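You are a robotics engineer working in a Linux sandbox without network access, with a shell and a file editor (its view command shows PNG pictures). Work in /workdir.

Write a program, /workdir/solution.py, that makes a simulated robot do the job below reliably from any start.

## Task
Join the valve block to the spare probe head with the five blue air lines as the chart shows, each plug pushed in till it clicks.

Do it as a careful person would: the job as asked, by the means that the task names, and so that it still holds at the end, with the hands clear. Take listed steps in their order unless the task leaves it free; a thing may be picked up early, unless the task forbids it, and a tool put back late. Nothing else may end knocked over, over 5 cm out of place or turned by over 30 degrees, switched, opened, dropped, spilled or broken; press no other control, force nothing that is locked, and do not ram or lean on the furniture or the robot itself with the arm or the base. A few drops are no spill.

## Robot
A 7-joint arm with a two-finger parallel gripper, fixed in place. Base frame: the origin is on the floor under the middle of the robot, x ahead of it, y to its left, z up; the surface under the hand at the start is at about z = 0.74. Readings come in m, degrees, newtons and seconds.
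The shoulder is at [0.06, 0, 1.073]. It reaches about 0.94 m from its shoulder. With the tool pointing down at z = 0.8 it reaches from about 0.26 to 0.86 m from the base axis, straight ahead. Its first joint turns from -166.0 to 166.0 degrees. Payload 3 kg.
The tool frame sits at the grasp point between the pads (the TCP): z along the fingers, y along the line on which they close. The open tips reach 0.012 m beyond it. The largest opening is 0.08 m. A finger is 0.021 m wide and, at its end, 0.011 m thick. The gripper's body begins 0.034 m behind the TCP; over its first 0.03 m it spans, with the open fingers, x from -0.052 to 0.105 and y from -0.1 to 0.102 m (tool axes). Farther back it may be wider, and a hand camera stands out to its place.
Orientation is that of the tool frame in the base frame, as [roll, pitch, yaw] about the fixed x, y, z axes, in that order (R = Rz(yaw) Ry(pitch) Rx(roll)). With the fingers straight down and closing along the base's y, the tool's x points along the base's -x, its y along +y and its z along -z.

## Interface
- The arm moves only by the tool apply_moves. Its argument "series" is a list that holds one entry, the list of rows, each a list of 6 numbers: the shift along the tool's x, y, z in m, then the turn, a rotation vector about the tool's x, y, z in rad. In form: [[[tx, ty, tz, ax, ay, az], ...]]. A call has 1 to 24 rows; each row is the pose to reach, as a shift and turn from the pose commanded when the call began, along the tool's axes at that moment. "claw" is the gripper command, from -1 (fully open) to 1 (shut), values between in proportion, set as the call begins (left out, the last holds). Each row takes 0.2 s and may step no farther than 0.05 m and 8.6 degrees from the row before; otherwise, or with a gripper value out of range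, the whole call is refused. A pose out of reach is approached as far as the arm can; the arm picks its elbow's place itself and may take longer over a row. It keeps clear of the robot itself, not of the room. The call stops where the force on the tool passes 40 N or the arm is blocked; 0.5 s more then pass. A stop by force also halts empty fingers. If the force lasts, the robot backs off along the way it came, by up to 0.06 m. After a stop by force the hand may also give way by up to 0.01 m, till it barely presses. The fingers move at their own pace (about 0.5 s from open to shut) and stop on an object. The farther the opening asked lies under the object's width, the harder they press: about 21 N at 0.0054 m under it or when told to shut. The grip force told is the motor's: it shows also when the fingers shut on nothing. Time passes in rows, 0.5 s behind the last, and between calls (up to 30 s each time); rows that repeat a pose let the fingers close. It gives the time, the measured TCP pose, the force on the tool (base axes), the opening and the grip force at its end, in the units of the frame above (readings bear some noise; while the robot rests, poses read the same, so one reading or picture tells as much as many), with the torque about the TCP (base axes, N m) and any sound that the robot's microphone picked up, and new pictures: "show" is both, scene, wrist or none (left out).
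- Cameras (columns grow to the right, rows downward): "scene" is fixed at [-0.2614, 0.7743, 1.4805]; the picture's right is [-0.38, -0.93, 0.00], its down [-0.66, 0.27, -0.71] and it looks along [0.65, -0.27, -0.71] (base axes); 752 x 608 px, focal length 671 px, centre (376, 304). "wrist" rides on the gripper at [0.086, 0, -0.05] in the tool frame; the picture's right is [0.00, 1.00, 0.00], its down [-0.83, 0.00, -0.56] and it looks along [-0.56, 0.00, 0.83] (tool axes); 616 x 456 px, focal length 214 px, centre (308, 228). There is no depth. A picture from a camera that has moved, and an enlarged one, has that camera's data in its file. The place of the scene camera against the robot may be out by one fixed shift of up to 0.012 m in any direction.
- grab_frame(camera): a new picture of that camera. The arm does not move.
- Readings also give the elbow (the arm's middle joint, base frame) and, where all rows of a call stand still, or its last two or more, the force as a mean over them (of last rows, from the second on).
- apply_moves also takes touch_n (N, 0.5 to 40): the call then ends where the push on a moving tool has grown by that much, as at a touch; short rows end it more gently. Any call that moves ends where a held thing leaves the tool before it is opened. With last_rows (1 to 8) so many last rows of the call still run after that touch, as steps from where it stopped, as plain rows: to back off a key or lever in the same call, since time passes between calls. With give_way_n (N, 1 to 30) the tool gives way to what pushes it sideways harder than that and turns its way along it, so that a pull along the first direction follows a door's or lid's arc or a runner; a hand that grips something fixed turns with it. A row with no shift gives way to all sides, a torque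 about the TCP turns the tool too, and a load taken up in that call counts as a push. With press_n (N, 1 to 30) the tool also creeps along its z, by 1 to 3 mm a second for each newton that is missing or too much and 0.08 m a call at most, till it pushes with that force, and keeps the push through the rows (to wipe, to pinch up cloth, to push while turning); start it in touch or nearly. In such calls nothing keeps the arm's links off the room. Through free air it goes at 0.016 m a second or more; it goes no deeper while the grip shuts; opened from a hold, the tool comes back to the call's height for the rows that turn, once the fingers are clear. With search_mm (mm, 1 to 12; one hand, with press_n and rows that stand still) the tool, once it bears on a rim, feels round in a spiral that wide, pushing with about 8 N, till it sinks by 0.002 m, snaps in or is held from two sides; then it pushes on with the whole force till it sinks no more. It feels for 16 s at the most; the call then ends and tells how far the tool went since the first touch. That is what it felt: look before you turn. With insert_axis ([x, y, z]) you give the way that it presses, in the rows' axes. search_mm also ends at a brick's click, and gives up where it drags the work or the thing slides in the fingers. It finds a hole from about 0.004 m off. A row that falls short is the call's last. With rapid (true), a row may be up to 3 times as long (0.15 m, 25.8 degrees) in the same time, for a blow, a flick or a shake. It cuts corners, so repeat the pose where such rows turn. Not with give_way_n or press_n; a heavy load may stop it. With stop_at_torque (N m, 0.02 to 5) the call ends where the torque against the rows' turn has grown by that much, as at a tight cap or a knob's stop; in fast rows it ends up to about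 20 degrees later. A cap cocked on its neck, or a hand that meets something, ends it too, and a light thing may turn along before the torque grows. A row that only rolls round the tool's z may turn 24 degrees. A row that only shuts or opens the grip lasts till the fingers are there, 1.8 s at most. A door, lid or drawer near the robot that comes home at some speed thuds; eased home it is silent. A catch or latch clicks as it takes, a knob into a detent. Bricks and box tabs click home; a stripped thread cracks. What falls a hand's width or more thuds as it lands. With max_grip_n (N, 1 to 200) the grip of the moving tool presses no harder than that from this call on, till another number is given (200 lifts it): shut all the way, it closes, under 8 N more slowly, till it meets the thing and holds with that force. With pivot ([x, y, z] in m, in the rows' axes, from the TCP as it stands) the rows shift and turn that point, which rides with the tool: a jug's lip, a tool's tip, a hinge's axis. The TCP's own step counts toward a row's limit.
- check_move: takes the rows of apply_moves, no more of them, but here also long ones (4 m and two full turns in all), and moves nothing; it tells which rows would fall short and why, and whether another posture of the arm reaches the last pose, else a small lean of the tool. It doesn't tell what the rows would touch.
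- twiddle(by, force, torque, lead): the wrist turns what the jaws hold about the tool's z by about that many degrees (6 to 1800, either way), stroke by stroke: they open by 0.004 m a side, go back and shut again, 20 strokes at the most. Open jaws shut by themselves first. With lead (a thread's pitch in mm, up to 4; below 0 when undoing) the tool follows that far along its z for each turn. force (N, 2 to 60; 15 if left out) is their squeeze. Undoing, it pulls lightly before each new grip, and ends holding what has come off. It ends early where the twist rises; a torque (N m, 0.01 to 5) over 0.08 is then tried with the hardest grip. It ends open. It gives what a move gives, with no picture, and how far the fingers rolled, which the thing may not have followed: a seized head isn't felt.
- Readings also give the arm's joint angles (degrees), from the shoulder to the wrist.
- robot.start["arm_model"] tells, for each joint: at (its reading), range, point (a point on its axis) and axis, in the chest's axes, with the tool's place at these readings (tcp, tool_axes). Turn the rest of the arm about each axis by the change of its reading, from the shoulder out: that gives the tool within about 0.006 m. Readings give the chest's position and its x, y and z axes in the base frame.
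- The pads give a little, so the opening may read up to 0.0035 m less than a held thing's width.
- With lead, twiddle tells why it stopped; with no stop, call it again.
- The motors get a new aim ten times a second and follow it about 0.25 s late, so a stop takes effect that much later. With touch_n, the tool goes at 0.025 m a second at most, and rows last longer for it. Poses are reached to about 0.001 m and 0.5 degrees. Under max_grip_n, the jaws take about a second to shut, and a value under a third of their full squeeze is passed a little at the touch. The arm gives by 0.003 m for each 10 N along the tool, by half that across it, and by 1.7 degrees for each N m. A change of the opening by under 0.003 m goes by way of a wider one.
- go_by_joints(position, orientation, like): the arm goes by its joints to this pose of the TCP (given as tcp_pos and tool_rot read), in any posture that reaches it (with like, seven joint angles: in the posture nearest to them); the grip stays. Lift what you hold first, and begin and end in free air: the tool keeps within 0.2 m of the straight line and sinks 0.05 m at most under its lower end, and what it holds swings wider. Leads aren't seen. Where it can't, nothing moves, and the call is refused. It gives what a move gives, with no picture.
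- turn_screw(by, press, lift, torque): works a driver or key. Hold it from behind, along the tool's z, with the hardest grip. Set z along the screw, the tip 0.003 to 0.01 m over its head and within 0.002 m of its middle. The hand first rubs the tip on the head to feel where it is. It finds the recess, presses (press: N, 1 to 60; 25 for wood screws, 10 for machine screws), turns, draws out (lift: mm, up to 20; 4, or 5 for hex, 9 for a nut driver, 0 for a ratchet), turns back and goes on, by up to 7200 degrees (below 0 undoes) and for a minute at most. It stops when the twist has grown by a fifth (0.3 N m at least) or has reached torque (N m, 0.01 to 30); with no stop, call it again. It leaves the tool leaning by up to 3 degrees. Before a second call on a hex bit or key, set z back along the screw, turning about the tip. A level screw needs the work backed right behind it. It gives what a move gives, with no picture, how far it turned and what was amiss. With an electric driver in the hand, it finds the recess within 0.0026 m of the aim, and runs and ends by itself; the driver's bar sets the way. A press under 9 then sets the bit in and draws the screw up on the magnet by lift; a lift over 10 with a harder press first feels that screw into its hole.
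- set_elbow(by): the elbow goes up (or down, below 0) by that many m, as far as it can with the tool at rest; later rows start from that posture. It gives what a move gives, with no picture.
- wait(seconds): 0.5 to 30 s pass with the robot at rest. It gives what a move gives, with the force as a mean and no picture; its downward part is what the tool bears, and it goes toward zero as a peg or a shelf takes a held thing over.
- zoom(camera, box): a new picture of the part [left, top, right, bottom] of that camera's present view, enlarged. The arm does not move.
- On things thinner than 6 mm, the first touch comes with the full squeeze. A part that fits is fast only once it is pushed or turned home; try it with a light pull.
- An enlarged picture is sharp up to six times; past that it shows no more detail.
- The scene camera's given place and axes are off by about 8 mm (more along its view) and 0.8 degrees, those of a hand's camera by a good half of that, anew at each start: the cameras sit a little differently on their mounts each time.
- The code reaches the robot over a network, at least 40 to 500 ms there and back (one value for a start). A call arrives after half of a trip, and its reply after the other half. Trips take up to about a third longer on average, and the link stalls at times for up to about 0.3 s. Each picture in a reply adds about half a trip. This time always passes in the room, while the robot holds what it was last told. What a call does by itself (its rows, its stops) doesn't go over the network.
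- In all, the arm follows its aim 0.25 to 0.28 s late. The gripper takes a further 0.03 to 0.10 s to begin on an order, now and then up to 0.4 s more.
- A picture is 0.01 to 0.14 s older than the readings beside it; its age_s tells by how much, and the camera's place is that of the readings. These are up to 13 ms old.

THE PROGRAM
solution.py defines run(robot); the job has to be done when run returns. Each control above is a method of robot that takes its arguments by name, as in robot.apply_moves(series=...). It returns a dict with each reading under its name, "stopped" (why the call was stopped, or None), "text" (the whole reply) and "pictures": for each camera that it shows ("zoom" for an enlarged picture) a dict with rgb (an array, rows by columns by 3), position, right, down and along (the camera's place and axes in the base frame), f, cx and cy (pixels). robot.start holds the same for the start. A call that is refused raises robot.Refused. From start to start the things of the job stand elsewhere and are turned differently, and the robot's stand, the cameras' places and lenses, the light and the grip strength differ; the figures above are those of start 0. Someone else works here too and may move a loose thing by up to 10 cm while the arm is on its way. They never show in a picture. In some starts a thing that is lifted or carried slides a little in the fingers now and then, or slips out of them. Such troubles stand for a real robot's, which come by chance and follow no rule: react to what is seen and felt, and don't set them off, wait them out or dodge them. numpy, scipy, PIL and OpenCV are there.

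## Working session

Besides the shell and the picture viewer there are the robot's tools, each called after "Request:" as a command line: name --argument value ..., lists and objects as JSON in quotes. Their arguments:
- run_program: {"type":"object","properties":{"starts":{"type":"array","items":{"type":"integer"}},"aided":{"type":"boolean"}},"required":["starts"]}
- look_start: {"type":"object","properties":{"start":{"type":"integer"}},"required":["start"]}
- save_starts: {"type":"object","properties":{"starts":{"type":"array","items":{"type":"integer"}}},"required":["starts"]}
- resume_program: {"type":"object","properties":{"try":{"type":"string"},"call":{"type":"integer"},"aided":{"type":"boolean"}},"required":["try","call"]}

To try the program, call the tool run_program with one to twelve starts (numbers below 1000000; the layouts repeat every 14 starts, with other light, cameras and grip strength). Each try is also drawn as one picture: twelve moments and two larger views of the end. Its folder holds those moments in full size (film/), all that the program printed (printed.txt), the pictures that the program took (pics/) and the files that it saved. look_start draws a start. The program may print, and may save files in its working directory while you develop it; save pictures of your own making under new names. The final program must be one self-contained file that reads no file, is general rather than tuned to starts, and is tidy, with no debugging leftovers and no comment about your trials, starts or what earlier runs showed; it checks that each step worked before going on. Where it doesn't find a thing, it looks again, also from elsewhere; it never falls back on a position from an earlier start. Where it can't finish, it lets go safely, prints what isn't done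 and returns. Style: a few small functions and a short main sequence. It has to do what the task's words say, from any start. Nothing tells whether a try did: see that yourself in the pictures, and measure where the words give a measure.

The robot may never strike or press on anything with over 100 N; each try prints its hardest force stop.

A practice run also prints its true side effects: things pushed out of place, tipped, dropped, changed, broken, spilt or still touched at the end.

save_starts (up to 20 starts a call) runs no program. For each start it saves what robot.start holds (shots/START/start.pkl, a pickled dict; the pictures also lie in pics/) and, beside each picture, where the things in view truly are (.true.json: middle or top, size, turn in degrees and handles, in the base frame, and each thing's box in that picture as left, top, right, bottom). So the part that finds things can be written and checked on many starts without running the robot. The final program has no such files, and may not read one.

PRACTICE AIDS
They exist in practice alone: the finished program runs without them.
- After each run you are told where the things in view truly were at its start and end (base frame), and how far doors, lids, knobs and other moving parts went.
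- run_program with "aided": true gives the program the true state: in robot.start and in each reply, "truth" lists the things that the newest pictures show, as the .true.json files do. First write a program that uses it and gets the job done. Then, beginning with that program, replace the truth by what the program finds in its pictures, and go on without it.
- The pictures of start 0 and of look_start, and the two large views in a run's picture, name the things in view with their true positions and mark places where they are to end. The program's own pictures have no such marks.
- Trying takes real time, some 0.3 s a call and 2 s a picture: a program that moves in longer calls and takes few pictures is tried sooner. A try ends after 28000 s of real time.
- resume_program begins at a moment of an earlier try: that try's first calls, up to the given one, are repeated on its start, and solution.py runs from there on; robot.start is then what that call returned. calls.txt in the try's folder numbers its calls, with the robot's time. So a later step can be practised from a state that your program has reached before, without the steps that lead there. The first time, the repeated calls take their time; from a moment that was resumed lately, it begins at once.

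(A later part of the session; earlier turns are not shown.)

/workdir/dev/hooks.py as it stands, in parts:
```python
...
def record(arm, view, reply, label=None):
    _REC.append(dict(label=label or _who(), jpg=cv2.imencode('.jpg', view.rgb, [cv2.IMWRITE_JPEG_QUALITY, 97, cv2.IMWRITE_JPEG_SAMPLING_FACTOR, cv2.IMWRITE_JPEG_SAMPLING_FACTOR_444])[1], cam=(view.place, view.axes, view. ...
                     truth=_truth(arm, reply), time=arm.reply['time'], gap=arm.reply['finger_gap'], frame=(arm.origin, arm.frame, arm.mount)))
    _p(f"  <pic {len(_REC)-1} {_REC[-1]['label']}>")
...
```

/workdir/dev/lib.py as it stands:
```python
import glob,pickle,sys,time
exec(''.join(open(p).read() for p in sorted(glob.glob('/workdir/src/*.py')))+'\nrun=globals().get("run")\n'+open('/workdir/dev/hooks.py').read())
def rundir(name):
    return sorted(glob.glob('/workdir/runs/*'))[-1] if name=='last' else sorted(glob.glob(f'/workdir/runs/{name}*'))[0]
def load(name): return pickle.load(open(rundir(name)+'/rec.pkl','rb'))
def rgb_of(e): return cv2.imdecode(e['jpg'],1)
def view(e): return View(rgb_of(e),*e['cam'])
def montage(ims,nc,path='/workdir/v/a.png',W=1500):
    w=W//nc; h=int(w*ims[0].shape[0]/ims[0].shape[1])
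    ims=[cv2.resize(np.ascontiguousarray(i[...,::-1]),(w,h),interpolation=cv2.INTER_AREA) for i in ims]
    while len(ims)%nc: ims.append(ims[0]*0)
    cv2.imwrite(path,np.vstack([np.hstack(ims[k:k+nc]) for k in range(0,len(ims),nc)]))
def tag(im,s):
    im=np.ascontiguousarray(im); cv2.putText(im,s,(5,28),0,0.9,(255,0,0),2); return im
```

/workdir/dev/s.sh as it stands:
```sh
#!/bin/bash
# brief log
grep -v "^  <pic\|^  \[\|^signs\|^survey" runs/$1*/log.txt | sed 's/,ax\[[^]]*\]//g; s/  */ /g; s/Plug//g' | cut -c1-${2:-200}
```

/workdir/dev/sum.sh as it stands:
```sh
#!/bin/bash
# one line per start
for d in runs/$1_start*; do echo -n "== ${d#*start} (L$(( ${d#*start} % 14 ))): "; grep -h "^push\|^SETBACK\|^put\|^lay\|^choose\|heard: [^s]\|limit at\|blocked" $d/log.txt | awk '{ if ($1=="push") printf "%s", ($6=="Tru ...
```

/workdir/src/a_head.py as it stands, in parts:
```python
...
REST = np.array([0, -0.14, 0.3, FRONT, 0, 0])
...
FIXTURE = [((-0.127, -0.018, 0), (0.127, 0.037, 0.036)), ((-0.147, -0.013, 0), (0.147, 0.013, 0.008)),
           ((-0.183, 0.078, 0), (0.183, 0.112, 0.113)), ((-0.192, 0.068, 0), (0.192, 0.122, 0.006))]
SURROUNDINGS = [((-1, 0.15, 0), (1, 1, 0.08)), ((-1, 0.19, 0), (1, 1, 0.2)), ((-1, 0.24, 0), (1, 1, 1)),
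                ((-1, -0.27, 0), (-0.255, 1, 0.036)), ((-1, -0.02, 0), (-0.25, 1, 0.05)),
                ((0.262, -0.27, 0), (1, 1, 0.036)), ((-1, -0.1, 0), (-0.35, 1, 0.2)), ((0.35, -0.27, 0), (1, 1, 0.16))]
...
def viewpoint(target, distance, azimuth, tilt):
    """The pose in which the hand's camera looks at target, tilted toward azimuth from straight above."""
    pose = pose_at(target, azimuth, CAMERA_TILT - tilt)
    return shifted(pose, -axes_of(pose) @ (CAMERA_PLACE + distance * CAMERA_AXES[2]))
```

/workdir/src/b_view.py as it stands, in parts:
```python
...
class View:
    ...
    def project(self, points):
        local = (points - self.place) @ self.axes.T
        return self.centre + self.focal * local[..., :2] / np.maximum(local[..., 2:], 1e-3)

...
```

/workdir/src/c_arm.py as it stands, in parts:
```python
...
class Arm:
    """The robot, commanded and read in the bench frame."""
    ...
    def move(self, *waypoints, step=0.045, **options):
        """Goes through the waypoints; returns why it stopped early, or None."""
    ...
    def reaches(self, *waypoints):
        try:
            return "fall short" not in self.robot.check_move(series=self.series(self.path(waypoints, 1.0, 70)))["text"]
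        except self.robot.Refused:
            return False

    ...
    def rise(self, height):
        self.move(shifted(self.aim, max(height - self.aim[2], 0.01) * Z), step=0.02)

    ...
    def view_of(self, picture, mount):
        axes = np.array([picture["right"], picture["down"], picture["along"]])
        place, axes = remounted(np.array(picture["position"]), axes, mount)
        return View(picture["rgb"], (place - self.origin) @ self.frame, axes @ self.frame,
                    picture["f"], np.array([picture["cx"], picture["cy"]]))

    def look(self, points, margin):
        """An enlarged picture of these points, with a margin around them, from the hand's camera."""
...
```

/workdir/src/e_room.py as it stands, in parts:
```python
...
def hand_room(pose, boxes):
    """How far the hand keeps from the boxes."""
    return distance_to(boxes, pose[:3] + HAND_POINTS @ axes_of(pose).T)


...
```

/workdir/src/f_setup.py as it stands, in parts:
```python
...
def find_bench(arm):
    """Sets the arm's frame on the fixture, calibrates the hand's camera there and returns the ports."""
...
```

View /workdir/v/a.png

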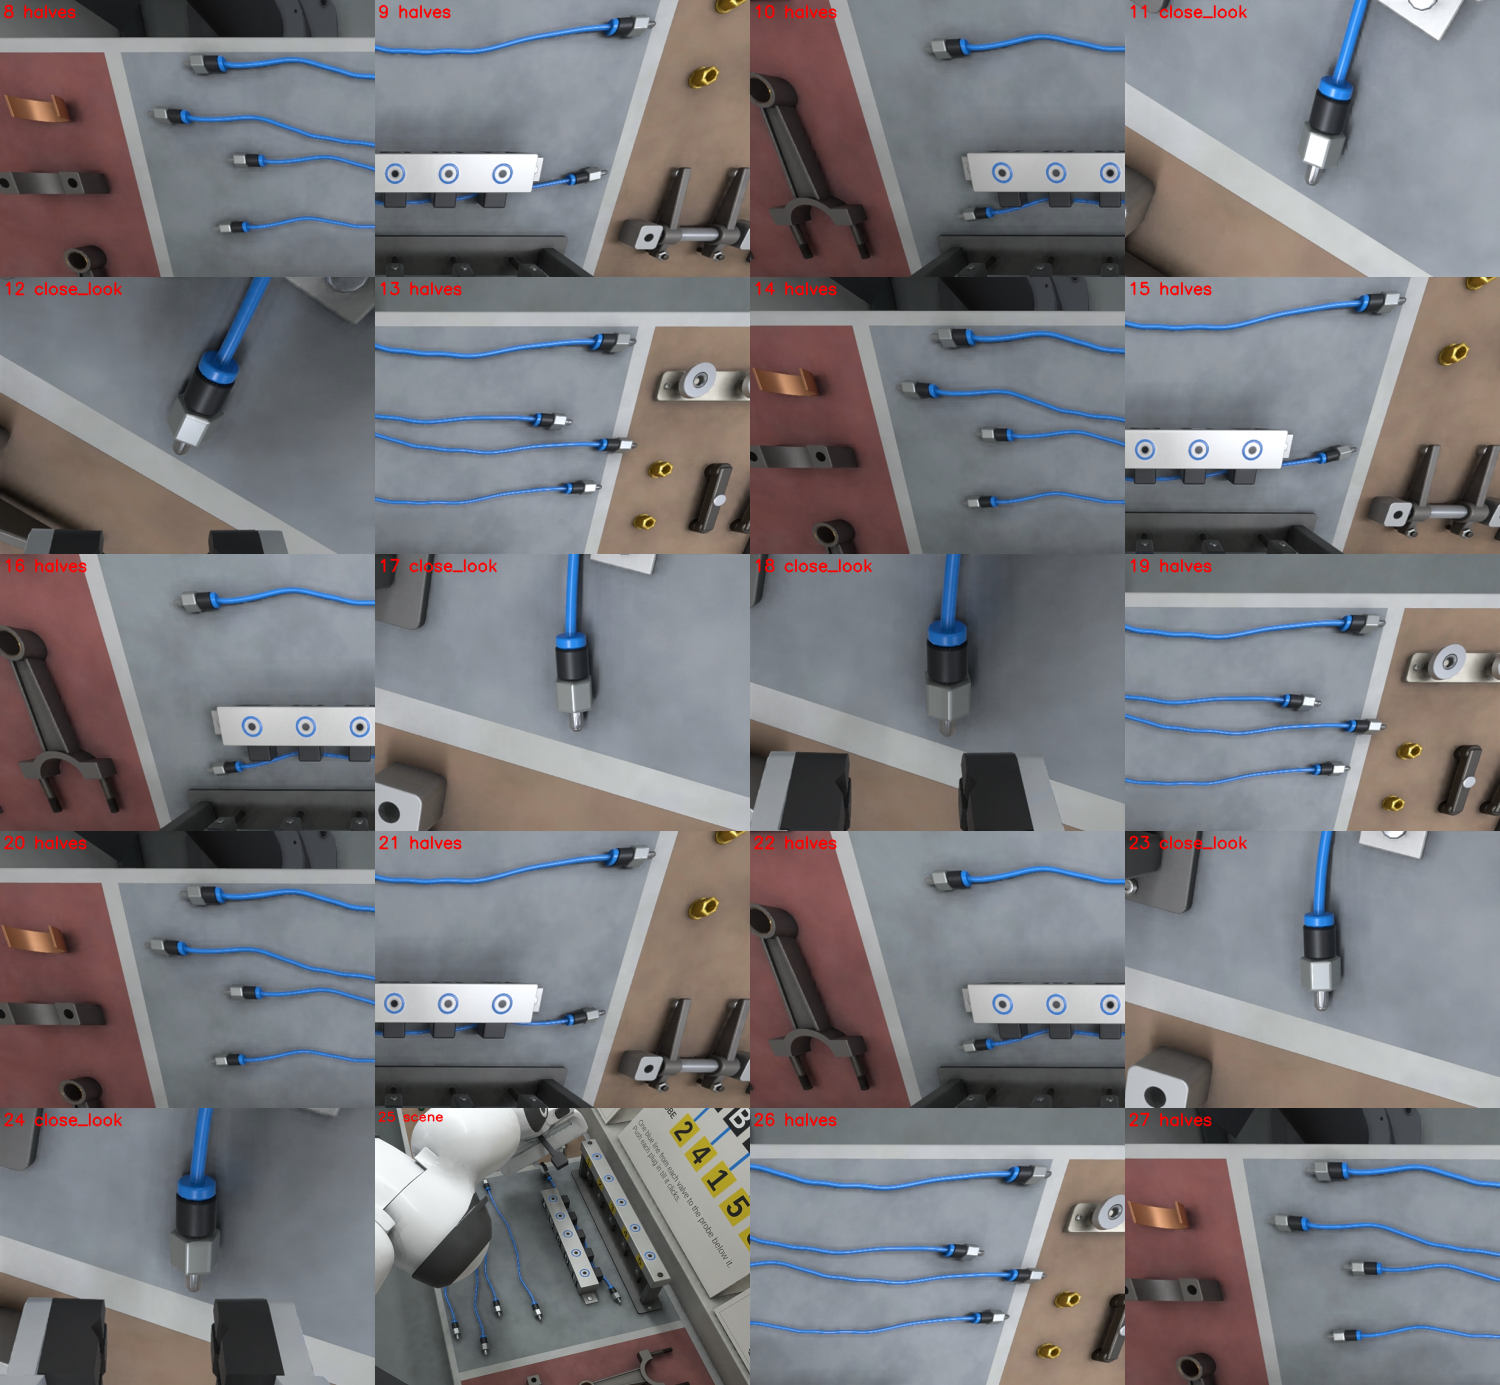

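```bash
cd /workdir && ls runs | tr '\n' ' '; for r in 010 011 012 013; do dev/sum.sh $r 2>/dev/null; done | cut -c1-260; dev/sum.sh 015 | cut -c1-400
```

```text
002_start0 003_start0 004_start0 005_start0 006_start0 007_start2 008_start0 008_start11 008_start3 008_start6 009_start10 010_start0 010_start10 010_start2 010_start3 011_start0 012_start0 013_start1 013_start11 013_start12 013_start13 013_start2 013_start3 013_start4 013_start5 013_start7 014_start5 015_start14 015_start16 015_start19 015_start20 015_start21 015_start22 015_start23 015_start24 015_start25 == 0 (L0): ol{STOP}o{STOP}ol{STOP}o{STOP}ol{STOP}o{STOP}o{thud stopped}[a move fell short (stopped in row ] ol{STOP}o{STOP}[the plug did not click] o{STOP}[the plug did not click] o{STOP}ol{STOP}o{STOP}== 10 (L10): ol{STOP}o{STOP}ol{STOP}o{STOP}ol{STOP}o{STOP}
== 14 (L0): Dl+ D-+ Dl+ D[the plug has slid in the fingers] put oput oput Dput D[the plug has slid in the fingers] put oput {pop}put Dl+ D+ Dl+ D-+ oput Dl+ Dv-+ oput Dl+ D+ ports ABCDE12345
== 16 (L2): oput oput {thud stopped}o[the fingers do not get down beside] o[the fingers do not get down beside] Dl-+ oput oput oput oput oput oput {pop}put oput oput oput Dl+ == 19 (L5): Dl+ [the line's far end is not in view] [the line's far end is not in view] [the line's far end is not in view] [the line's far end is not in view] [the line's far end is not in view] [the line's far end is not in
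== 20 (L6): Dl+ D+ Dl+ D+ Dl-+ D+ oput Dl+ D+ oput Dl-+ D+ ports ABCDE12345
== 21 (L7): Dl+ D+ Dl+ oput D+ Dl+ D+ oput Dl+ D+ oput Dl+ D+ ports ABCDE12345
== 22 (L8): Dl+ D+ Dl-+ D+ Dl+ D+ oput Dl+ D+ oput Dl+ D+ ports ABCDE12345
== 23 (L9): D[the fingers do not get down beside] Dl+ D+ Dl-+ D+ Dl+ D+ Dl+ D+ oput Dl+ D+ ports ABCDE12345
== 24 (L10): Dl+ D+ Dl+ D+ Dl+ D+ oput Dl+ D+ oput Dl+ D+ ports ABCDE12345
== 25 (L11): oput {thud}oput Dl+ D+ Dl+ D+ Dl+ D+ Dl+ Dvvvvvvvvv[the plug did not click] put Dvv-vvvvvv[the plug did not click] put Dvvvvvvvvv[the plug did not click] put D+ oput D[the fingers do not get down beside] D[the fingers do not get down beside] oput Dl+ D+ ports ABCDE12345
```

```bash
cd /workdir && python - <<'E'
exec(open('/workdir/dev/lib.py').read())
R=load('015_start16')
ims=[cv2.resize(rgb_of(R[i]),None,fx=1.5,fy=1.5,interpolation=cv2.INTER_CUBIC) for i in (9,10,25,32)]
ims=[cv2.resize(i,(924,684)) for i in ims]
im=np.vstack([np.hstack(ims[:2]),np.hstack(ims[2:])])
cv2.imwrite('v/a.png',im[...,::-1])
E
```

```text
(no output)
```

View /workdir/v/a.png

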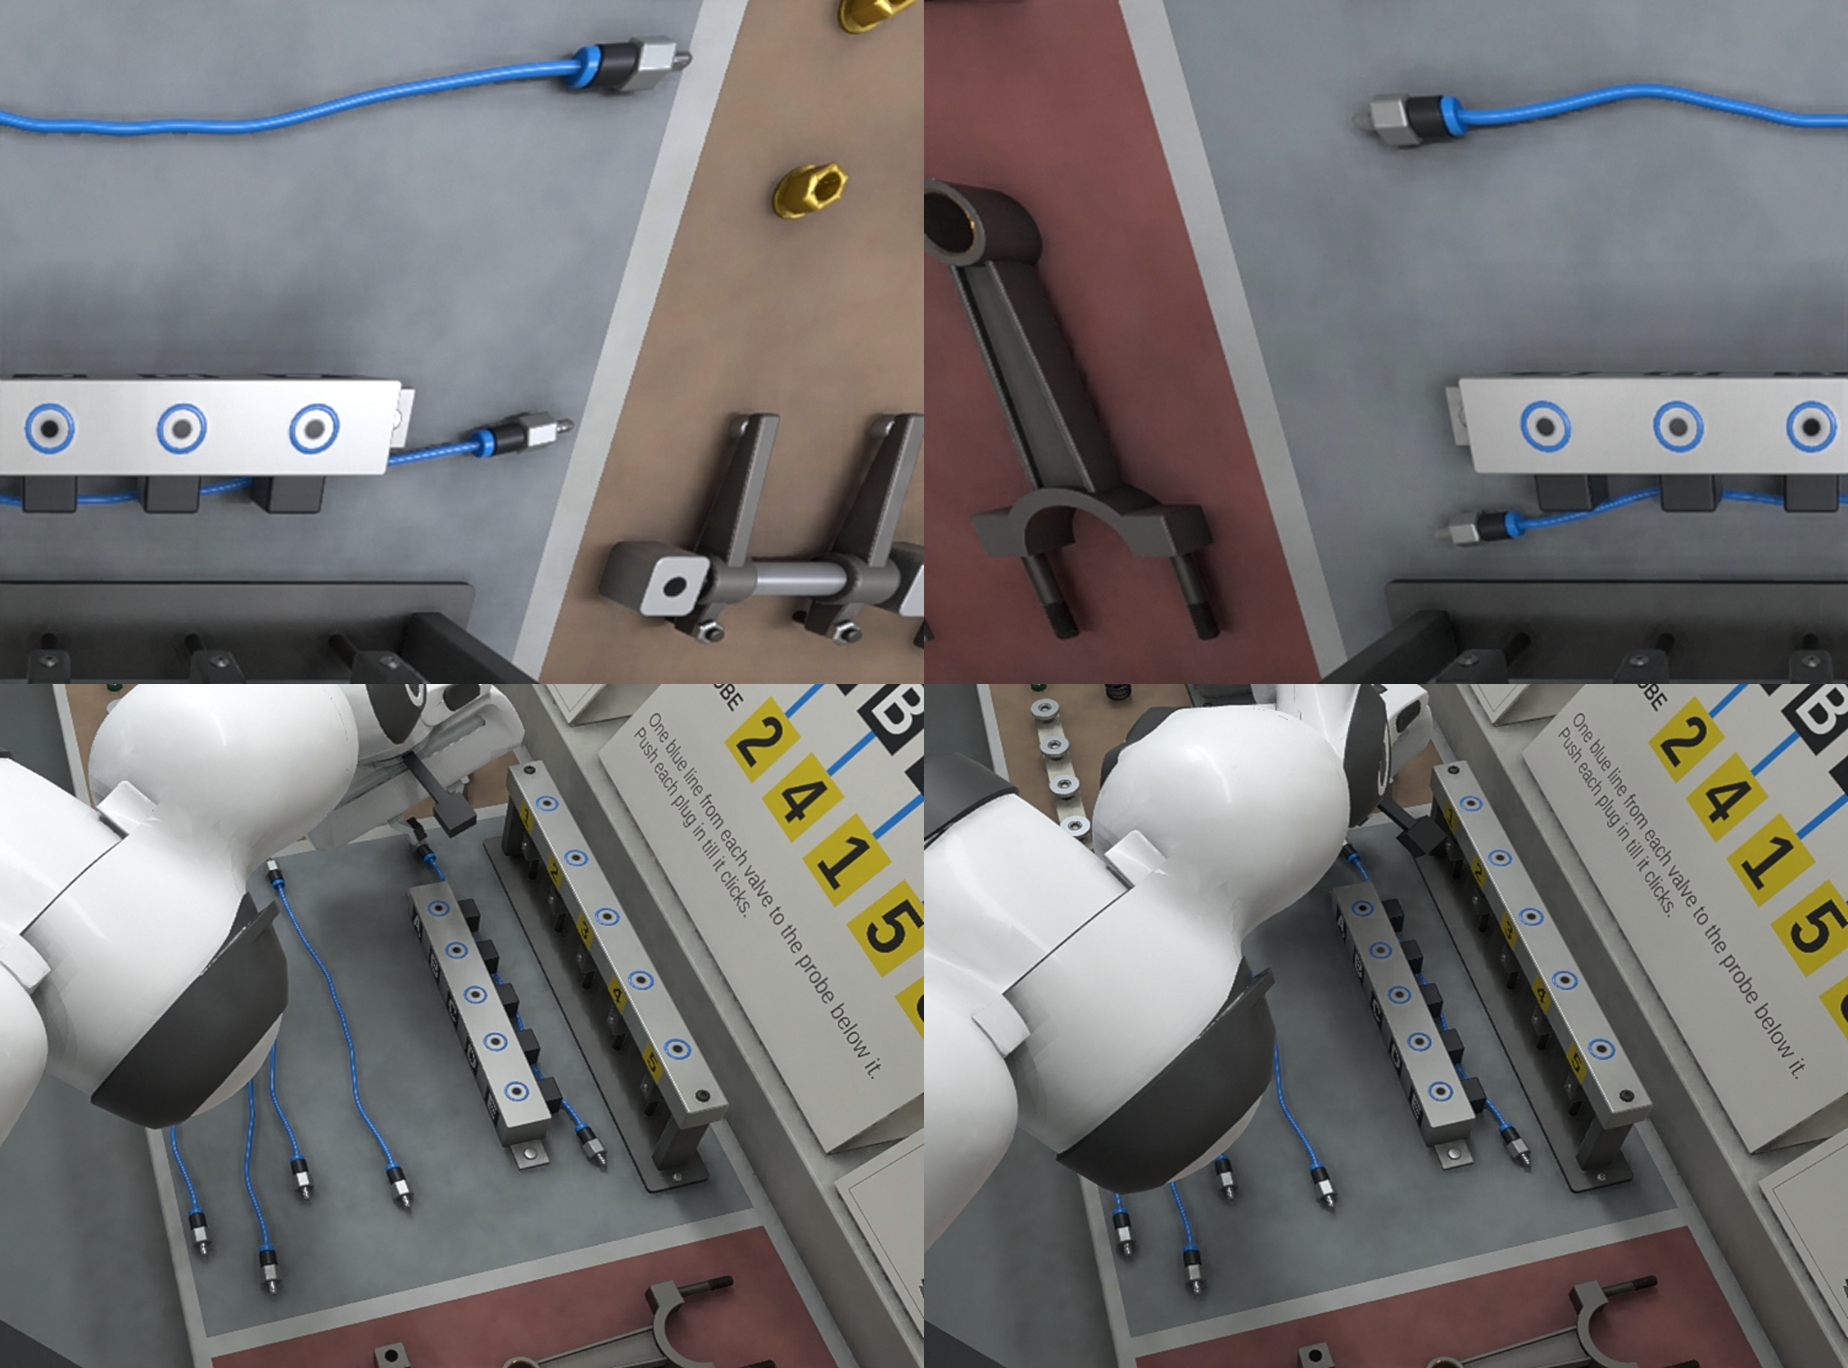

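```bash
cd /workdir && dev/s.sh 013_start2 170 | grep -v "^close\|^held\|^trial" | head -30; grep -n "take\]\|put_down\|lift_line\|rise\]" runs/013_start2/log.txt | head -20 | cut -c1-200
```

```text
calibrate 39 0.56 [ 2.6 -2.9 10.9 4.9 -4.1 -1.8 -6.1 -0.2 0.2 -304.7 -6.1 -0.1 0.1 -315.9]
digits [2 4 1 5 3] [0.99 0.99 0.99 0.99 0.99] [0.8 0.59 0.68 0.72 0.8 ]
choose ([-184. 7. 6.3],az-170,s0.64) [ -0.1953 0.004 0.0171 -150. 0. -12. ] 15.0458
SETBACK the fingers do not get down beside the plug
choose ([-185. 8. 6.3],az-170,s0.90) [ -0.1963 0.005 0.0171 -150. 0. -12. ] 11.2043
SETBACK the fingers do not get down beside the plug
choose ([-213. -157. 6.3],az170,s0.60) direct 9.3339
lay ([ 132.3 -145.5 6.3],az-109,s1.00) 0.0131
push -0.7 -0.1 -10.2 10.9 True
choose ([ 135. -151. 6.3],az-120,s0.81) direct 7.5568
push 0.4 -0.3 -9.6 8.6 True
choose ([-145. -179. 6.3],az170,s0.70) direct 10.1062
lay ([ 41.1 -197.9 6.3],az-125,s1.00) 0.018
push -0.3 -0.3 -10.0 12.6 True
choose ([ 42. -189. 6.3],az-120,s0.62) direct 7.5715
push -0.5 -0.2 -10.1 10.0 True
choose ([ 131. -101. 6.3],az0,s0.99) [ 0.1355 -0.101 0.0156 180. 30. 0. ] 8.8143
put ([ 126.1 -146.5 6.3],az-16,s1.00)
choose ([ 127. -147. 6.3],az-20,s0.99) direct 11.6812
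lay ([ -6.3 -179.9 6.3],az-125,s1.00) 0.018
push 0.3 -0.5 -9.9 9.5 True
choose ([ -2. -184. 6.3],az-130,s0.89) direct 8.5
push 0.3 -0.3 -9.8 9.1 True
choose ([ 133. -246. 6.3],az0,s0.99) [ 0.105 -0.246 0.012 0. 0. 0. ] 8.5647
put ([ 113.3 -204. 6.3],az12,s1.00)
choose ([ 113. -205. 6.3],az0,s0.96) [ 0.0851 -0.2067 0.012 10. 0. 0. ] 8.5363
put ([ 91.5 -164.9 6.3],az16,s1.00)
choose ([ 113. -203. 6.3],az0,s0.99) direct 9.0649
lay ([ -54.3 -179.9 6.3],az-125,s1.00) 0.018
push 1.7 -0.1 -10.2 10.3 True
1:  [1 rise] [ -96.3  475.6 1104.2] [180   0   0] miss 0.2 0.0 F [-0.4 -0.3  0.1] gap 79.8 q [60, -14, 45, 124, 10, 66, 100] el 1.39
37:  [52 rise] [-192.     8.1  199.8] [-150    0  -12] miss 3.6 1.0 F [ 0.8  0.6 -0.1] gap 22.2 q [93, 39, -4, 85, -1, 45, 106] el 1.27
58:  [80 rise] [-192.2    7.5  200.4] [-150    0  -12] miss 3.8 0.7 F [-0.4 -0.1 -0.4] gap 21.9 q [94, 38, -5, 85, 0, 45, 106] el 1.27
77:  [112 take] [-210.4 -159.7   44.3] [178  44   0] miss 0.5 0.1 F [ 0.  -0.4 -0.9] gap 10.6 q [72, 48, 34, 104, 101, 4, 37] el 1.23
125:  [170 take] [ 134.8 -148.7   46.3] [-112   42    0] miss 0.6 0.1 F [-0.6  0.4 -0.9] gap 10.4 q [92, 33, -28, 124, 43, 70, 9] el 1.3
161:  [225 take] [-141.8 -180.7   45.3] [175  45   0] miss 0.7 0.1 F [-0.1  0.5 -0.6] gap 10.3 q [108, 34, -10, 121, 122, 29, 36] el 1.29
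209:  [282 take] [  42.8 -187.2   46.4] [-127   46    0] miss 0.8 0.0 F [ 0.3 -0.6 -0.3] gap 10.4 q [95, 31, -21, 128, 59, 66, 19] el 1.3
245:  [334 take] [ 136.  -100.7   45.2] [-180   30    0] miss 0.5 0.0 F [-0.1  0.1  0.1] gap 13.7 q [94, 25, -26, 138, 85, 37, 38] el 1.33
247:  [335 rise] [ 135.7 -100.3   78.1] [-180   30    0] miss 0.5 0.0 F [-0.4 -0.8 -0.4] gap 13.7 q [95, 19, -27, 140, 78, 36, 44] el 1.35
248:  [337 put_down] [ 130.1 -147.8   30.2] [164  31   0] miss 1.2 0.1 F [-0.7 -0.4 -0.3] gap 13.7 q [98, 23, -23, 144, 110, 31, 33] el 1.33
249:  [340 put_down] [ 130.9 -147.7   17.5] [164  31   0] miss 0.4 0.1 F [ 0.8  0.5 -0.6] gap 13.7 q [97, 26, -23, 143, 112, 32, 31] el 1.32
251:  [344 rise] [ 131.8 -148.3  199.8] [164  31   0] miss 0.8 0.1 F [-0.6  0.1  0.1] gap 21.8 q [98, -12, -25, 157, 58, 20, 81] el 1.4
269:  [369 take] [ 124.2 -146.6   45.3] [-17  46   0] miss 0.4 0.2 F [-0.3 -0.4 -0.2] gap 11.0 q [99, 34, -15, 120, -17, 67, -22] el 1.29
315:  [428 take] [  -0.  -182.2   45.2] [-132   46    0] miss 0.8 0.1 F [ 1.1  0.2 -0.6] gap 10.9 q [94, 32, -17, 126, 64, 63, 24] el 1.3
351:  [478 take] [ 105.1 -246.9   41.6] [0 0 0] miss 0.9 0.0 F [-1.  -0.6  0. ] gap 2.6 q [103, 14, -12, 160, 23, 7, -67] el 1.36
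353:  [479 rise] [ 105.1 -247.2   74.1] [0 0 0] miss 0.8 0.0 F [-0.6 -0.8  0.3] gap 2.6 q [110, 7, -23, 162, 11, 12, -58] el 1.37
354:  [481 put_down] [  86.  -210.2   25.6] [12 -1  0] miss 0.6 0.3 F [-0.1  0.4 -0.3] gap 2.5 q [98, 20, -9, 152, 26, 8, -82] el 1.34
355:  [483 put_down] [  85.9 -209.8   13.8] [12  0  0] miss 0.3 0.2 F [ 0.1 -0.5 -0.5] gap 2.5 q [96, 23, -7, 151, 27, 7, -84] el 1.33
357:  [488 rise] [  85.7 -209.4  200.1] [12  0  0] miss 0.5 0.2 F [ 0.  -0.3 -0.1] gap 21.7 q [108, -13, -26, 154, -8, 38, -57] el 1.4
375:  [511 take] [  86.  -205.7   41.5] [10  0  0] miss 1.4 0.0 F [-0.1 -0.   0.6] gap 20.4 q [101, 18, -13, 152, 20, 11, -77] el 1.35
```

```bash
cd /workdir && ls shots/2 shots/2/pics dev; python - <<'E'
import json,glob
for f in glob.glob('/workdir/shots/2/**/*scene*.true.json',recursive=True):
    t=json.load(open(f)); 
    for x in (t['things'] if isinstance(t,dict) else t):
        if any(k in x['name'] for k in ('valve','air','probe','line')): print(x)
E
cat build.py; cat runs/015_start16/calls.txt | sed -n 20,45p | cut -c1-150
```

```text
dev:
base.py
benches.pkl
cal0.pkl
e1.py
e2.py
e3.py
e4.py
fix.py
hooks.py
k2.py
kin.py
lay.py
lib.py
m.py
meas.py
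meas2.py
meas3.py
mont.py
s.sh
sub.py
sum.sh
t1.py
t2.py
t3.py
t4.py

shots/2:
pics
start.pkl

shots/2/pics:
000_scene.json
000_scene.png
000_scene.true.json
000_wrist.json
000_wrist.png
000_wrist.true.json
{'name': 'blue air line', 'centre': [0.003, 0.46, 0.743], 'corners': [[0.107, 0.35, 0.746], [0.107, 0.35, 0.746], [-0.106, 0.567, 0.746], [-0.106, 0.567, 0.746]], 'top_z': 0.746, 'box': [434, 335, 475, 477]}
{'name': 'air line plug', 'centre': [-0.117, 0.579, 0.746], 'size': [0.013, 0.015, 0.038], 'yaw': 132.0, 'tilt': 90, 'foot_top_z': [0.74, 0.753], 'box': [425, 476, 438, 501]}
{'name': 'air line plug', 'centre': [0.119, 0.338, 0.746], 'size': [0.013, 0.015, 0.038], 'yaw': 127.0, 'tilt': 90, 'foot_top_z': [0.74, 0.753], 'box': [470, 321, 481, 338]}
{'name': 'blue air line', 'centre': [0.07, 0.468, 0.743], 'corners': [[0.166, 0.35, 0.746], [0.166, 0.35, 0.746], [-0.031, 0.581, 0.746], [-0.031, 0.581, 0.746]], 'top_z': 0.746, 'box': [397, 315, 454, 445]}
{'name': 'air line plug', 'centre': [-0.042, 0.594, 0.746], 'size': [0.013, 0.015, 0.038], 'yaw': 129.0, 'tilt': 90, 'foot_top_z': [0.74, 0.753], 'box': [386, 444, 401, 467]}
{'name': 'air line plug', 'centre': [0.177, 0.338, 0.746], 'size': [0.013, 0.015, 0.038], 'yaw': 123.0, 'tilt': 90, 'foot_top_z': [0.74, 0.753], 'box': [450, 301, 462, 318]}
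{'name': 'blue air line', 'centre': [0.043, 0.537, 0.743], 'corners': [[0.146, 0.425, 0.746], [0.146, 0.425, 0.746], [-0.064, 0.646, 0.746], [-0.064, 0.646, 0.746]], 'top_z': 0.746, 'box': [369, 337, 423, 479]}
{'name': 'air line plug', 'centre': [-0.075, 0.658, 0.746], 'size': [0.013, 0.015, 0.038], 'yaw': 132.0, 'tilt': 90, 'foot_top_z': [0.74, 0.753], 'box': [359, 478, 373, 503]}
{'name': 'air line plug', 'centre': [0.157, 0.413, 0.746], 'size': [0.013, 0.015, 0.038], 'yaw': 126.0, 'tilt': 90, 'foot_top_z': [0.74, 0.753], 'box': [419, 323, 431, 340]}
{'name': 'blue air line', 'centre': [0.099, 0.558, 0.743], 'corners': [[-0.016, 0.658, 0.746], [0.209, 0.454, 0.746], [0.209, 0.454, 0.746], [-0.016, 0.658, 0.746]], 'top_z': 0.746, 'box': [344, 321, 388, 459]}
{'name': 'air line plug', 'centre': [-0.028, 0.669, 0.746], 'size': [0.013, 0.015, 0.038], 'yaw': 136.0, 'tilt': 90, 'foot_top_z': [0.74, 0.753], 'box': [335, 458, 349, 482]}
{'name': 'air line plug', 'centre': [0.222, 0.442, 0.746], 'size': [0.013, 0.015, 0.038], 'yaw': 130.0, 'tilt': 90, 'foot_top_z': [0.74, 0.753], 'box': [384, 307, 395, 324]}
{'name': 'blue air line', 'centre': [0.196, 0.651, 0.743], 'corners': [[0.076, 0.744, 0.747], [0.314, 0.555, 0.747], [0.314, 0.555, 0.747], [0.076, 0.744, 0.747]], 'top_z': 0.747, 'box': [261, 306, 306, 439]}
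{'name': 'air line plug', 'centre': [0.061, 0.753, 0.746], 'size': [0.013, 0.015, 0.038], 'yaw': 31.0, 'tilt': 90, 'foot_top_z': [0.74, 0.753], 'box': [254, 439, 266, 462]}
{'name': 'air line plug', 'centre': [0.327, 0.545, 0.747], 'size': [0.013, 0.015, 0.038], 'yaw': -77.0, 'tilt': 90, 'foot_top_z': [0.74, 0.753], 'box': [303, 292, 313, 308]}
import sys,glob
parts=sorted(glob.glob('src/*.py'))
mode=sys.argv[1] if len(sys.argv)>1 else 'dev'
text=''.join(open(p).read() for p in parts)
if mode=='final':
    text=''.join(l for l in text.splitlines(True) if not l.rstrip().endswith('# dev')).rstrip()+'\n'
else:
    if mode!='dev': text+='\n\n'+open(mode).read()
    text+=open('dev/hooks.py').read()
compile(text,'solution.py','exec')
open('solution.py','w').write(text); print(len(text.splitlines()),'lines')
20 23.1 s zoom
21 23.3 s zoom
22 32.6 s check_move
23 37.0 s apply_moves
24 37.1 s zoom
25 39.3 s apply_moves
26 39.3 s zoom
27 41.3 s apply_moves
28 42.8 s apply_moves
29 46.2 s apply_moves
30 47.8 s apply_moves
31 49.2 s apply_moves
32 50.1 s check_move
33 51.6 s apply_moves
34 54.5 s apply_moves
35 55.9 s apply_moves
36 57.9 s apply_moves
37 59.5 s apply_moves
38 62.3 s apply_moves
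39 67.8 s apply_moves
40 68.6 s apply_moves
41 69.6 s go_by_joints
42 71.0 s apply_moves
43 71.1 s zoom
44 71.3 s zoom
45 72.8 s apply_moves
```

```bash
cd /workdir && cat > dev/e5.py <<'E'
def run(robot):
    arm = Arm(robot)
    ports = find_bench(arm)
    arm.move(REST)
    for az, tilt, tgt, d in ((0, 62, [0.09, 0.028, 0.005], 0.17), (20, 40, [0.07, 0.028, 0.005], 0.2), (-20, 70, [0.09, 0.028, 0.005], 0.2)):
        pose = viewpoint(np.array(tgt), d, az, tilt)
        print(np.round(pose, 3), hand_room(pose, FIXTURE + SURROUNDINGS), arm.reaches(pose))
        if hand_room(pose, FIXTURE + SURROUNDINGS) > 0.005:
            arm.move(np.r_[pose[:2], 0.25, pose[3:]], pose)
            arm.look(np.array(tgt), 0.03)
            arm.rise(0.25)
    arm.move(REST)
    c = arm.view_of(arm.robot.start['pictures']['scene'], np.zeros(6))
    px = c.project(np.array([0.07, 0.03, 0.01]))
    r = robot.zoom(camera='scene', box=[int(v) for v in np.r_[px - [50, 40], px + [50, 40]]])
    record(arm, arm.view_of(r['pictures']['zoom'], np.zeros(6)), r, 'sc')
E
python build.py dev/e5.py
```

```text
1144 lines
```

Request:
run_program --starts '[2]'

```text
start 2: the program ran to its end; ended at 35 s after 24 calls; force stops 1, the hardest at 40 N; side effects: none; picture: runs/016_start2/film.png
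truly, at the start (base frame, m): blue air line middle [0.003, 0.46, 0.743]; air line plug middle [-0.117, 0.579, 0.746], turned 132.0 degrees; air line plug middle [0.119, 0.338, 0.746], turned 127.0 degrees; blue air line middle [0.07, 0.468, 0.743]; air line plug middle [-0.042, 0.594, 0.746], turned 129.0 degrees; air line plug middle [0.177, 0.338, 0.746], turned 123.0 degrees; blue air line middle [0.043, 0.537, 0.743]; air line plug middle [-0.075, 0.658, 0.746], turned 132.0 degrees; air line plug middle [0.157, 0.413, 0.746], turned 126.0 degrees; blue air line middle [0.099, 0.558, 0.743]; air line plug middle [-0.028, 0.669, 0.746], turned 136.0 degrees; air line plug middle [0.222, 0.442, 0.746], turned 130.0 degrees; blue air line middle [0.196, 0.651, 0.743]; air line plug middle [0.061, 0.753, 0.746], turned 31.0 degrees; air line plug middle [0.327, 0.545, 0.747], turned -77.0 degrees; spring retainer middle [-0.144, 0.653, 0.757], turned -45.0 degrees
truly, at the end (base frame, m): blue air line middle [0.003, 0.46, 0.743]; air line plug middle [-0.117, 0.579, 0.746], turned 132.0 degrees; air line plug middle [0.119, 0.338, 0.746], turned 127.0 degrees; blue air line middle [0.07, 0.468, 0.743]; air line plug middle [-0.042, 0.594, 0.746], turned 129.0 degrees; air line plug middle [0.177, 0.338, 0.746], turned 123.0 degrees; blue air line middle [0.043, 0.537, 0.743]; air line plug middle [-0.075, 0.658, 0.746], turned 132.0 degrees; air line plug middle [0.157, 0.413, 0.746], turned 126.0 degrees; blue air line middle [0.099, 0.558, 0.743]; air line plug middle [-0.028, 0.669, 0.746], turned 136.0 degrees; air line plug middle [0.222, 0.442, 0.746], turned 130.0 degrees; blue air line middle [0.196, 0.651, 0.743]; air line plug middle [0.061, 0.753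, 0.746], turned 31.0 degrees; air line plug middle [0.327, 0.545, 0.747], turned -77.0 degrees; spring retainer middle [-0.144, 0.653, 0.757], turned -45.0 degrees
[  0.141   0.028   0.081   0.    -27.8     0.   ] 0.0 True
[ 0.106  0.041  0.117 20.    -5.8    0.   ] 0.009157739181093215 True
[  0.174  -0.002   0.083 -20.    -35.8     0.   ] 0.02151349501059764 True
real time 42
```

```bash
cd /workdir && tail -12 runs/016_start2/log.txt | cut -c1-250; python - <<'E'
exec(open('/workdir/dev/lib.py').read())
R=load('016_start2')
ims=[cv2.resize(rgb_of(e),(800,600)) for e in R[-3:]]
im=np.vstack([np.hstack(ims[:2]),np.hstack([ims[2],ims[2]*0])])
cv2.imwrite('v/a.png',im[...,::-1])
E
```

```text
  [16 from_near] [  0.8  43.4 210.9] [-90  14   0] miss 0.9 0.3 F [ 0.3 -0.8 -0.7] gap 79.8 q [52, 38, 28, 85, -10, 74, 35] el 1.28
  <pic 4 from_near>
calibrate 39 0.62 [   3.    -2.8   10.8    4.5   -2.5   -1.7   -4.6   -0.5    0.4 -316.    -4.6   -0.5    0.4 -286.4]
  [19 run] [   0.5 -140.5  300.6] [-90   0   0] miss 0.9 0.2 F [ 0.2 -0.5  0.6] gap 79.8 q [49, -5, 37, 128, 3, 56, 39] el 1.4
  [23 run] [104.3  40.7 124.8] [20 -6  0] miss 7.7 0.4 F [-1.1 -0.2  1.1] gap 79.8 q [39, 31, 29, 113, -13, 40, -82] el 1.31 stopped in row 18: the force on the tool passed its limit at 40 N (the readings are from after the stop)
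  <pic 5 run>
  [26 rise] [104.2  40.3 249.8] [20 -6  0] miss 0.5 0.1 F [-0.5  0.2  0.1] gap 79.8 q [34, 19, 34, 110, -6, 55, -85] el 1.35
  [29 run] [173.1  -2.3  84.2] [-20 -36   0] miss 1.1 0.1 F [-0.2  0.5  0.7] gap 79.8 q [20, 30, 41, 132, 62, 13, -120] el 1.31
  <pic 6 run>
  [32 rise] [174.1  -2.  250.2] [-20 -36   0] miss 0.7 0.1 F [ 0.1 -1.1 -0.2] gap 79.8 q [17, 2, 41, 134, 54, 36, -100] el 1.39
  [34 run] [   0.3 -140.4  300.3] [-90   0   0] miss 0.6 0.2 F [-0.1  0.5  0.1] gap 79.8 q [8, -16, 75, 127, 18, 58, 28] el 1.38
  <pic 7 sc>
```

View /workdir/v/a.png

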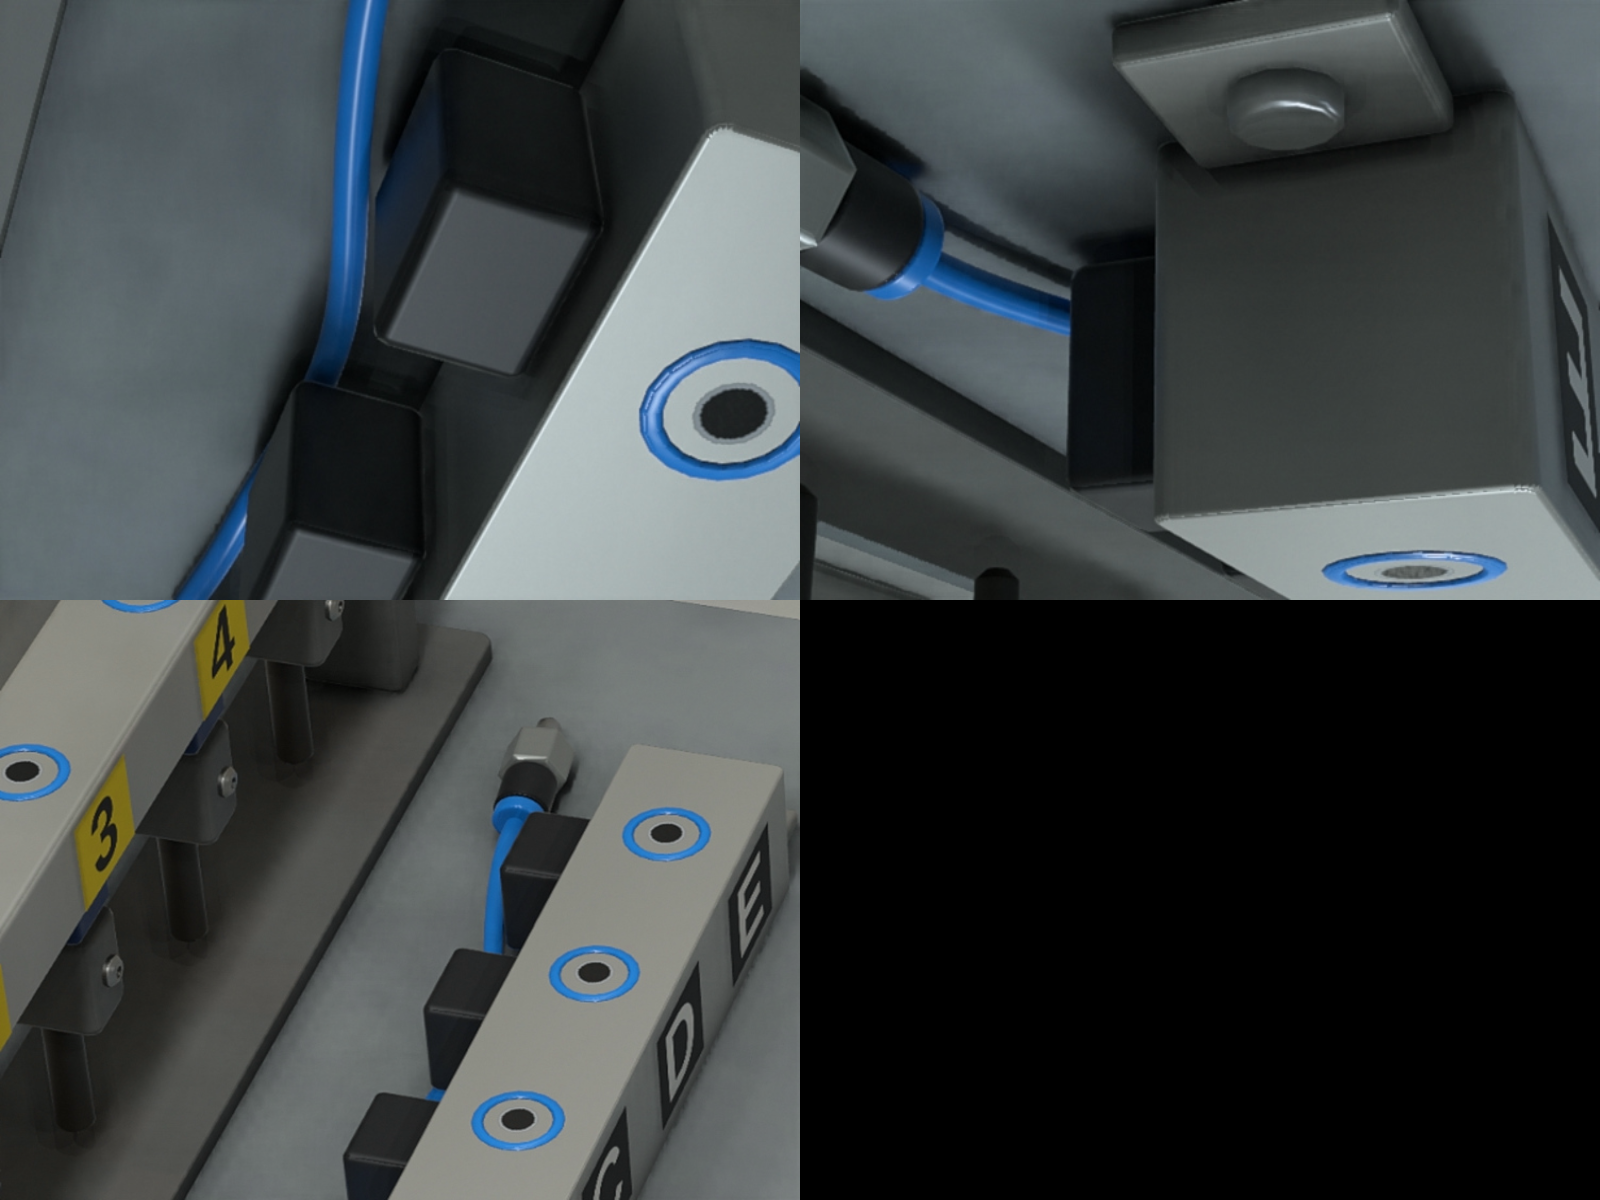

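```bash
cd /workdir && head -40 dev/e4.py; cat dev/lib.py; cat dev/base.py | head -30
```

```text
def run(robot):
    robot.start.setdefault("pictures", {})
    robot.start["pictures"]["wrist"] = robot.grab_frame(camera="wrist")["pictures"]["wrist"]
    arm = Arm(robot)
    arm.set_frame(np.array([0.36995177, 0.6481775, 0.74007344]), np.array([[0.70837358, 0.70583771, 0], [-0.70583771, 0.70837358, 0], [0, 0, 1.]]))
    arm.mount = np.array([0.00567581, 0.00272927, 0.00130834, 0.00210265, -0.01034363, -0.00056297])
    a, u = 0.0007, -0.0112
    held = Plug(np.array([a + u, 0, a - u]) * 0.7071, unit([1, 0, 1]))
    port, az = PORTS[4], -115
    for d in (3.5, 1.5, 5, 0.5, 6, -1, 3.5):
        p = port + level(az) * d / 1000
        arm.go(upright(held, p + 0.004 * Z, az), step=0.004)
        arm.sounds.clear()
        out = []
        for depth in (2, 5, 8, 11, 14, 17, 20):
            t = upright(held, p - depth / 1000 * Z, az)
            arm.nudge(t[:3] - arm.aim[:3])
            off = (arm.pose - upright(held, port, az))[:3] * 1000
            f = arm.force
            out.append(f"{depth}: z{off[2]:.1f} a{off @ level(az):.1f} l{off @ level(az + 90):.1f} F{f[2]:.1f}/{f @ level(az):.1f}/{f @ level(az + 90):.1f} {'SNAP' * arm.heard('snap')}")
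            if f[2] > (7 if arm.heard("snap") else 20) or (f[2] > 9 and off[2] > -2): break
        log("push", d, " | ".join(out))
        log("seen", describe(in_hand(arm, held)))
        arm.sounds.clear()
        arm.move(upright(held, p + 0.010 * Z, az), step=0.002)
        log("out", arm.sounds, arm.force)
        log("seen", describe(in_hand(arm, held)))
import glob,pickle,sys,time
exec(''.join(open(p).read() for p in sorted(glob.glob('/workdir/src/*.py')))+'\nrun=globals().get("run")\n'+open('/workdir/dev/hooks.py').read())
def rundir(name):
    return sorted(glob.glob('/workdir/runs/*'))[-1] if name=='last' else sorted(glob.glob(f'/workdir/runs/{name}*'))[0]
def load(name): return pickle.load(open(rundir(name)+'/rec.pkl','rb'))
def rgb_of(e): return cv2.imdecode(e['jpg'],1)
def view(e): return View(rgb_of(e),*e['cam'])
def montage(ims,nc,path='/workdir/v/a.png',W=1500):
    w=W//nc; h=int(w*ims[0].shape[0]/ims[0].shape[1])
    ims=[cv2.resize(np.ascontiguousarray(i[...,::-1]),(w,h),interpolation=cv2.INTER_AREA) for i in ims]
    while len(ims)%nc: ims.append(ims[0]*0)
    cv2.imwrite(path,np.vstack([np.hstack(ims[k:k+nc]) for k in range(0,len(ims),nc)]))
def tag(im,s):
    im=np.ascontiguousarray(im); cv2.putText(im,s,(5,28),0,0.9,(255,0,0),2); return im
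import numpy as np, cv2, pickle, time
from scipy.spatial.transform import Rotation as Rot
Z=np.array([0,0,1.])
def pose_of(r):
    return np.array(r['tcp_pos'],float), Rot.from_euler('xyz', r['tool_rot'], degrees=True).as_matrix()

def unit(v):
    v=np.asarray(v,float); return v/np.linalg.norm(v)

def project(c,P):
    d=np.asarray(P,float)-c['position']
    z=d@c['along']
    return np.stack([c['cx']+c['f']*(d@c['right'])/z, c['cy']+c['f']*(d@c['down'])/z],-1)

def ray(c,uv):
    uv=np.asarray(uv,float)
    return ((uv[...,0:1]-c['cx'])/c['f'])*c['right']+((uv[...,1:2]-c['cy'])/c['f'])*c['down']+c['along']

def onplane(c,uv,z):
    d=ray(c,uv); return c['position']+d*((z-c['position'][2])/d[...,2:3])

def brief(r):
    return ' | '.join(l for l in r['text'].split('\n') if not l.startswith(('chest','elbow','joints allow')))

class Arm:
    def __init__(s,robot):
        s.robot=robot; s.r=robot.start; s.p,s.R=pose_of(s.r); s.pics=[]
        s.sc=robot.start['pictures'].get('scene') if 'pictures' in robot.start else None
    def move(s,p,R=None,step=0.04,ang=8.0,hold=0,say='',**kw):
        R=s.R if R is None else R
```

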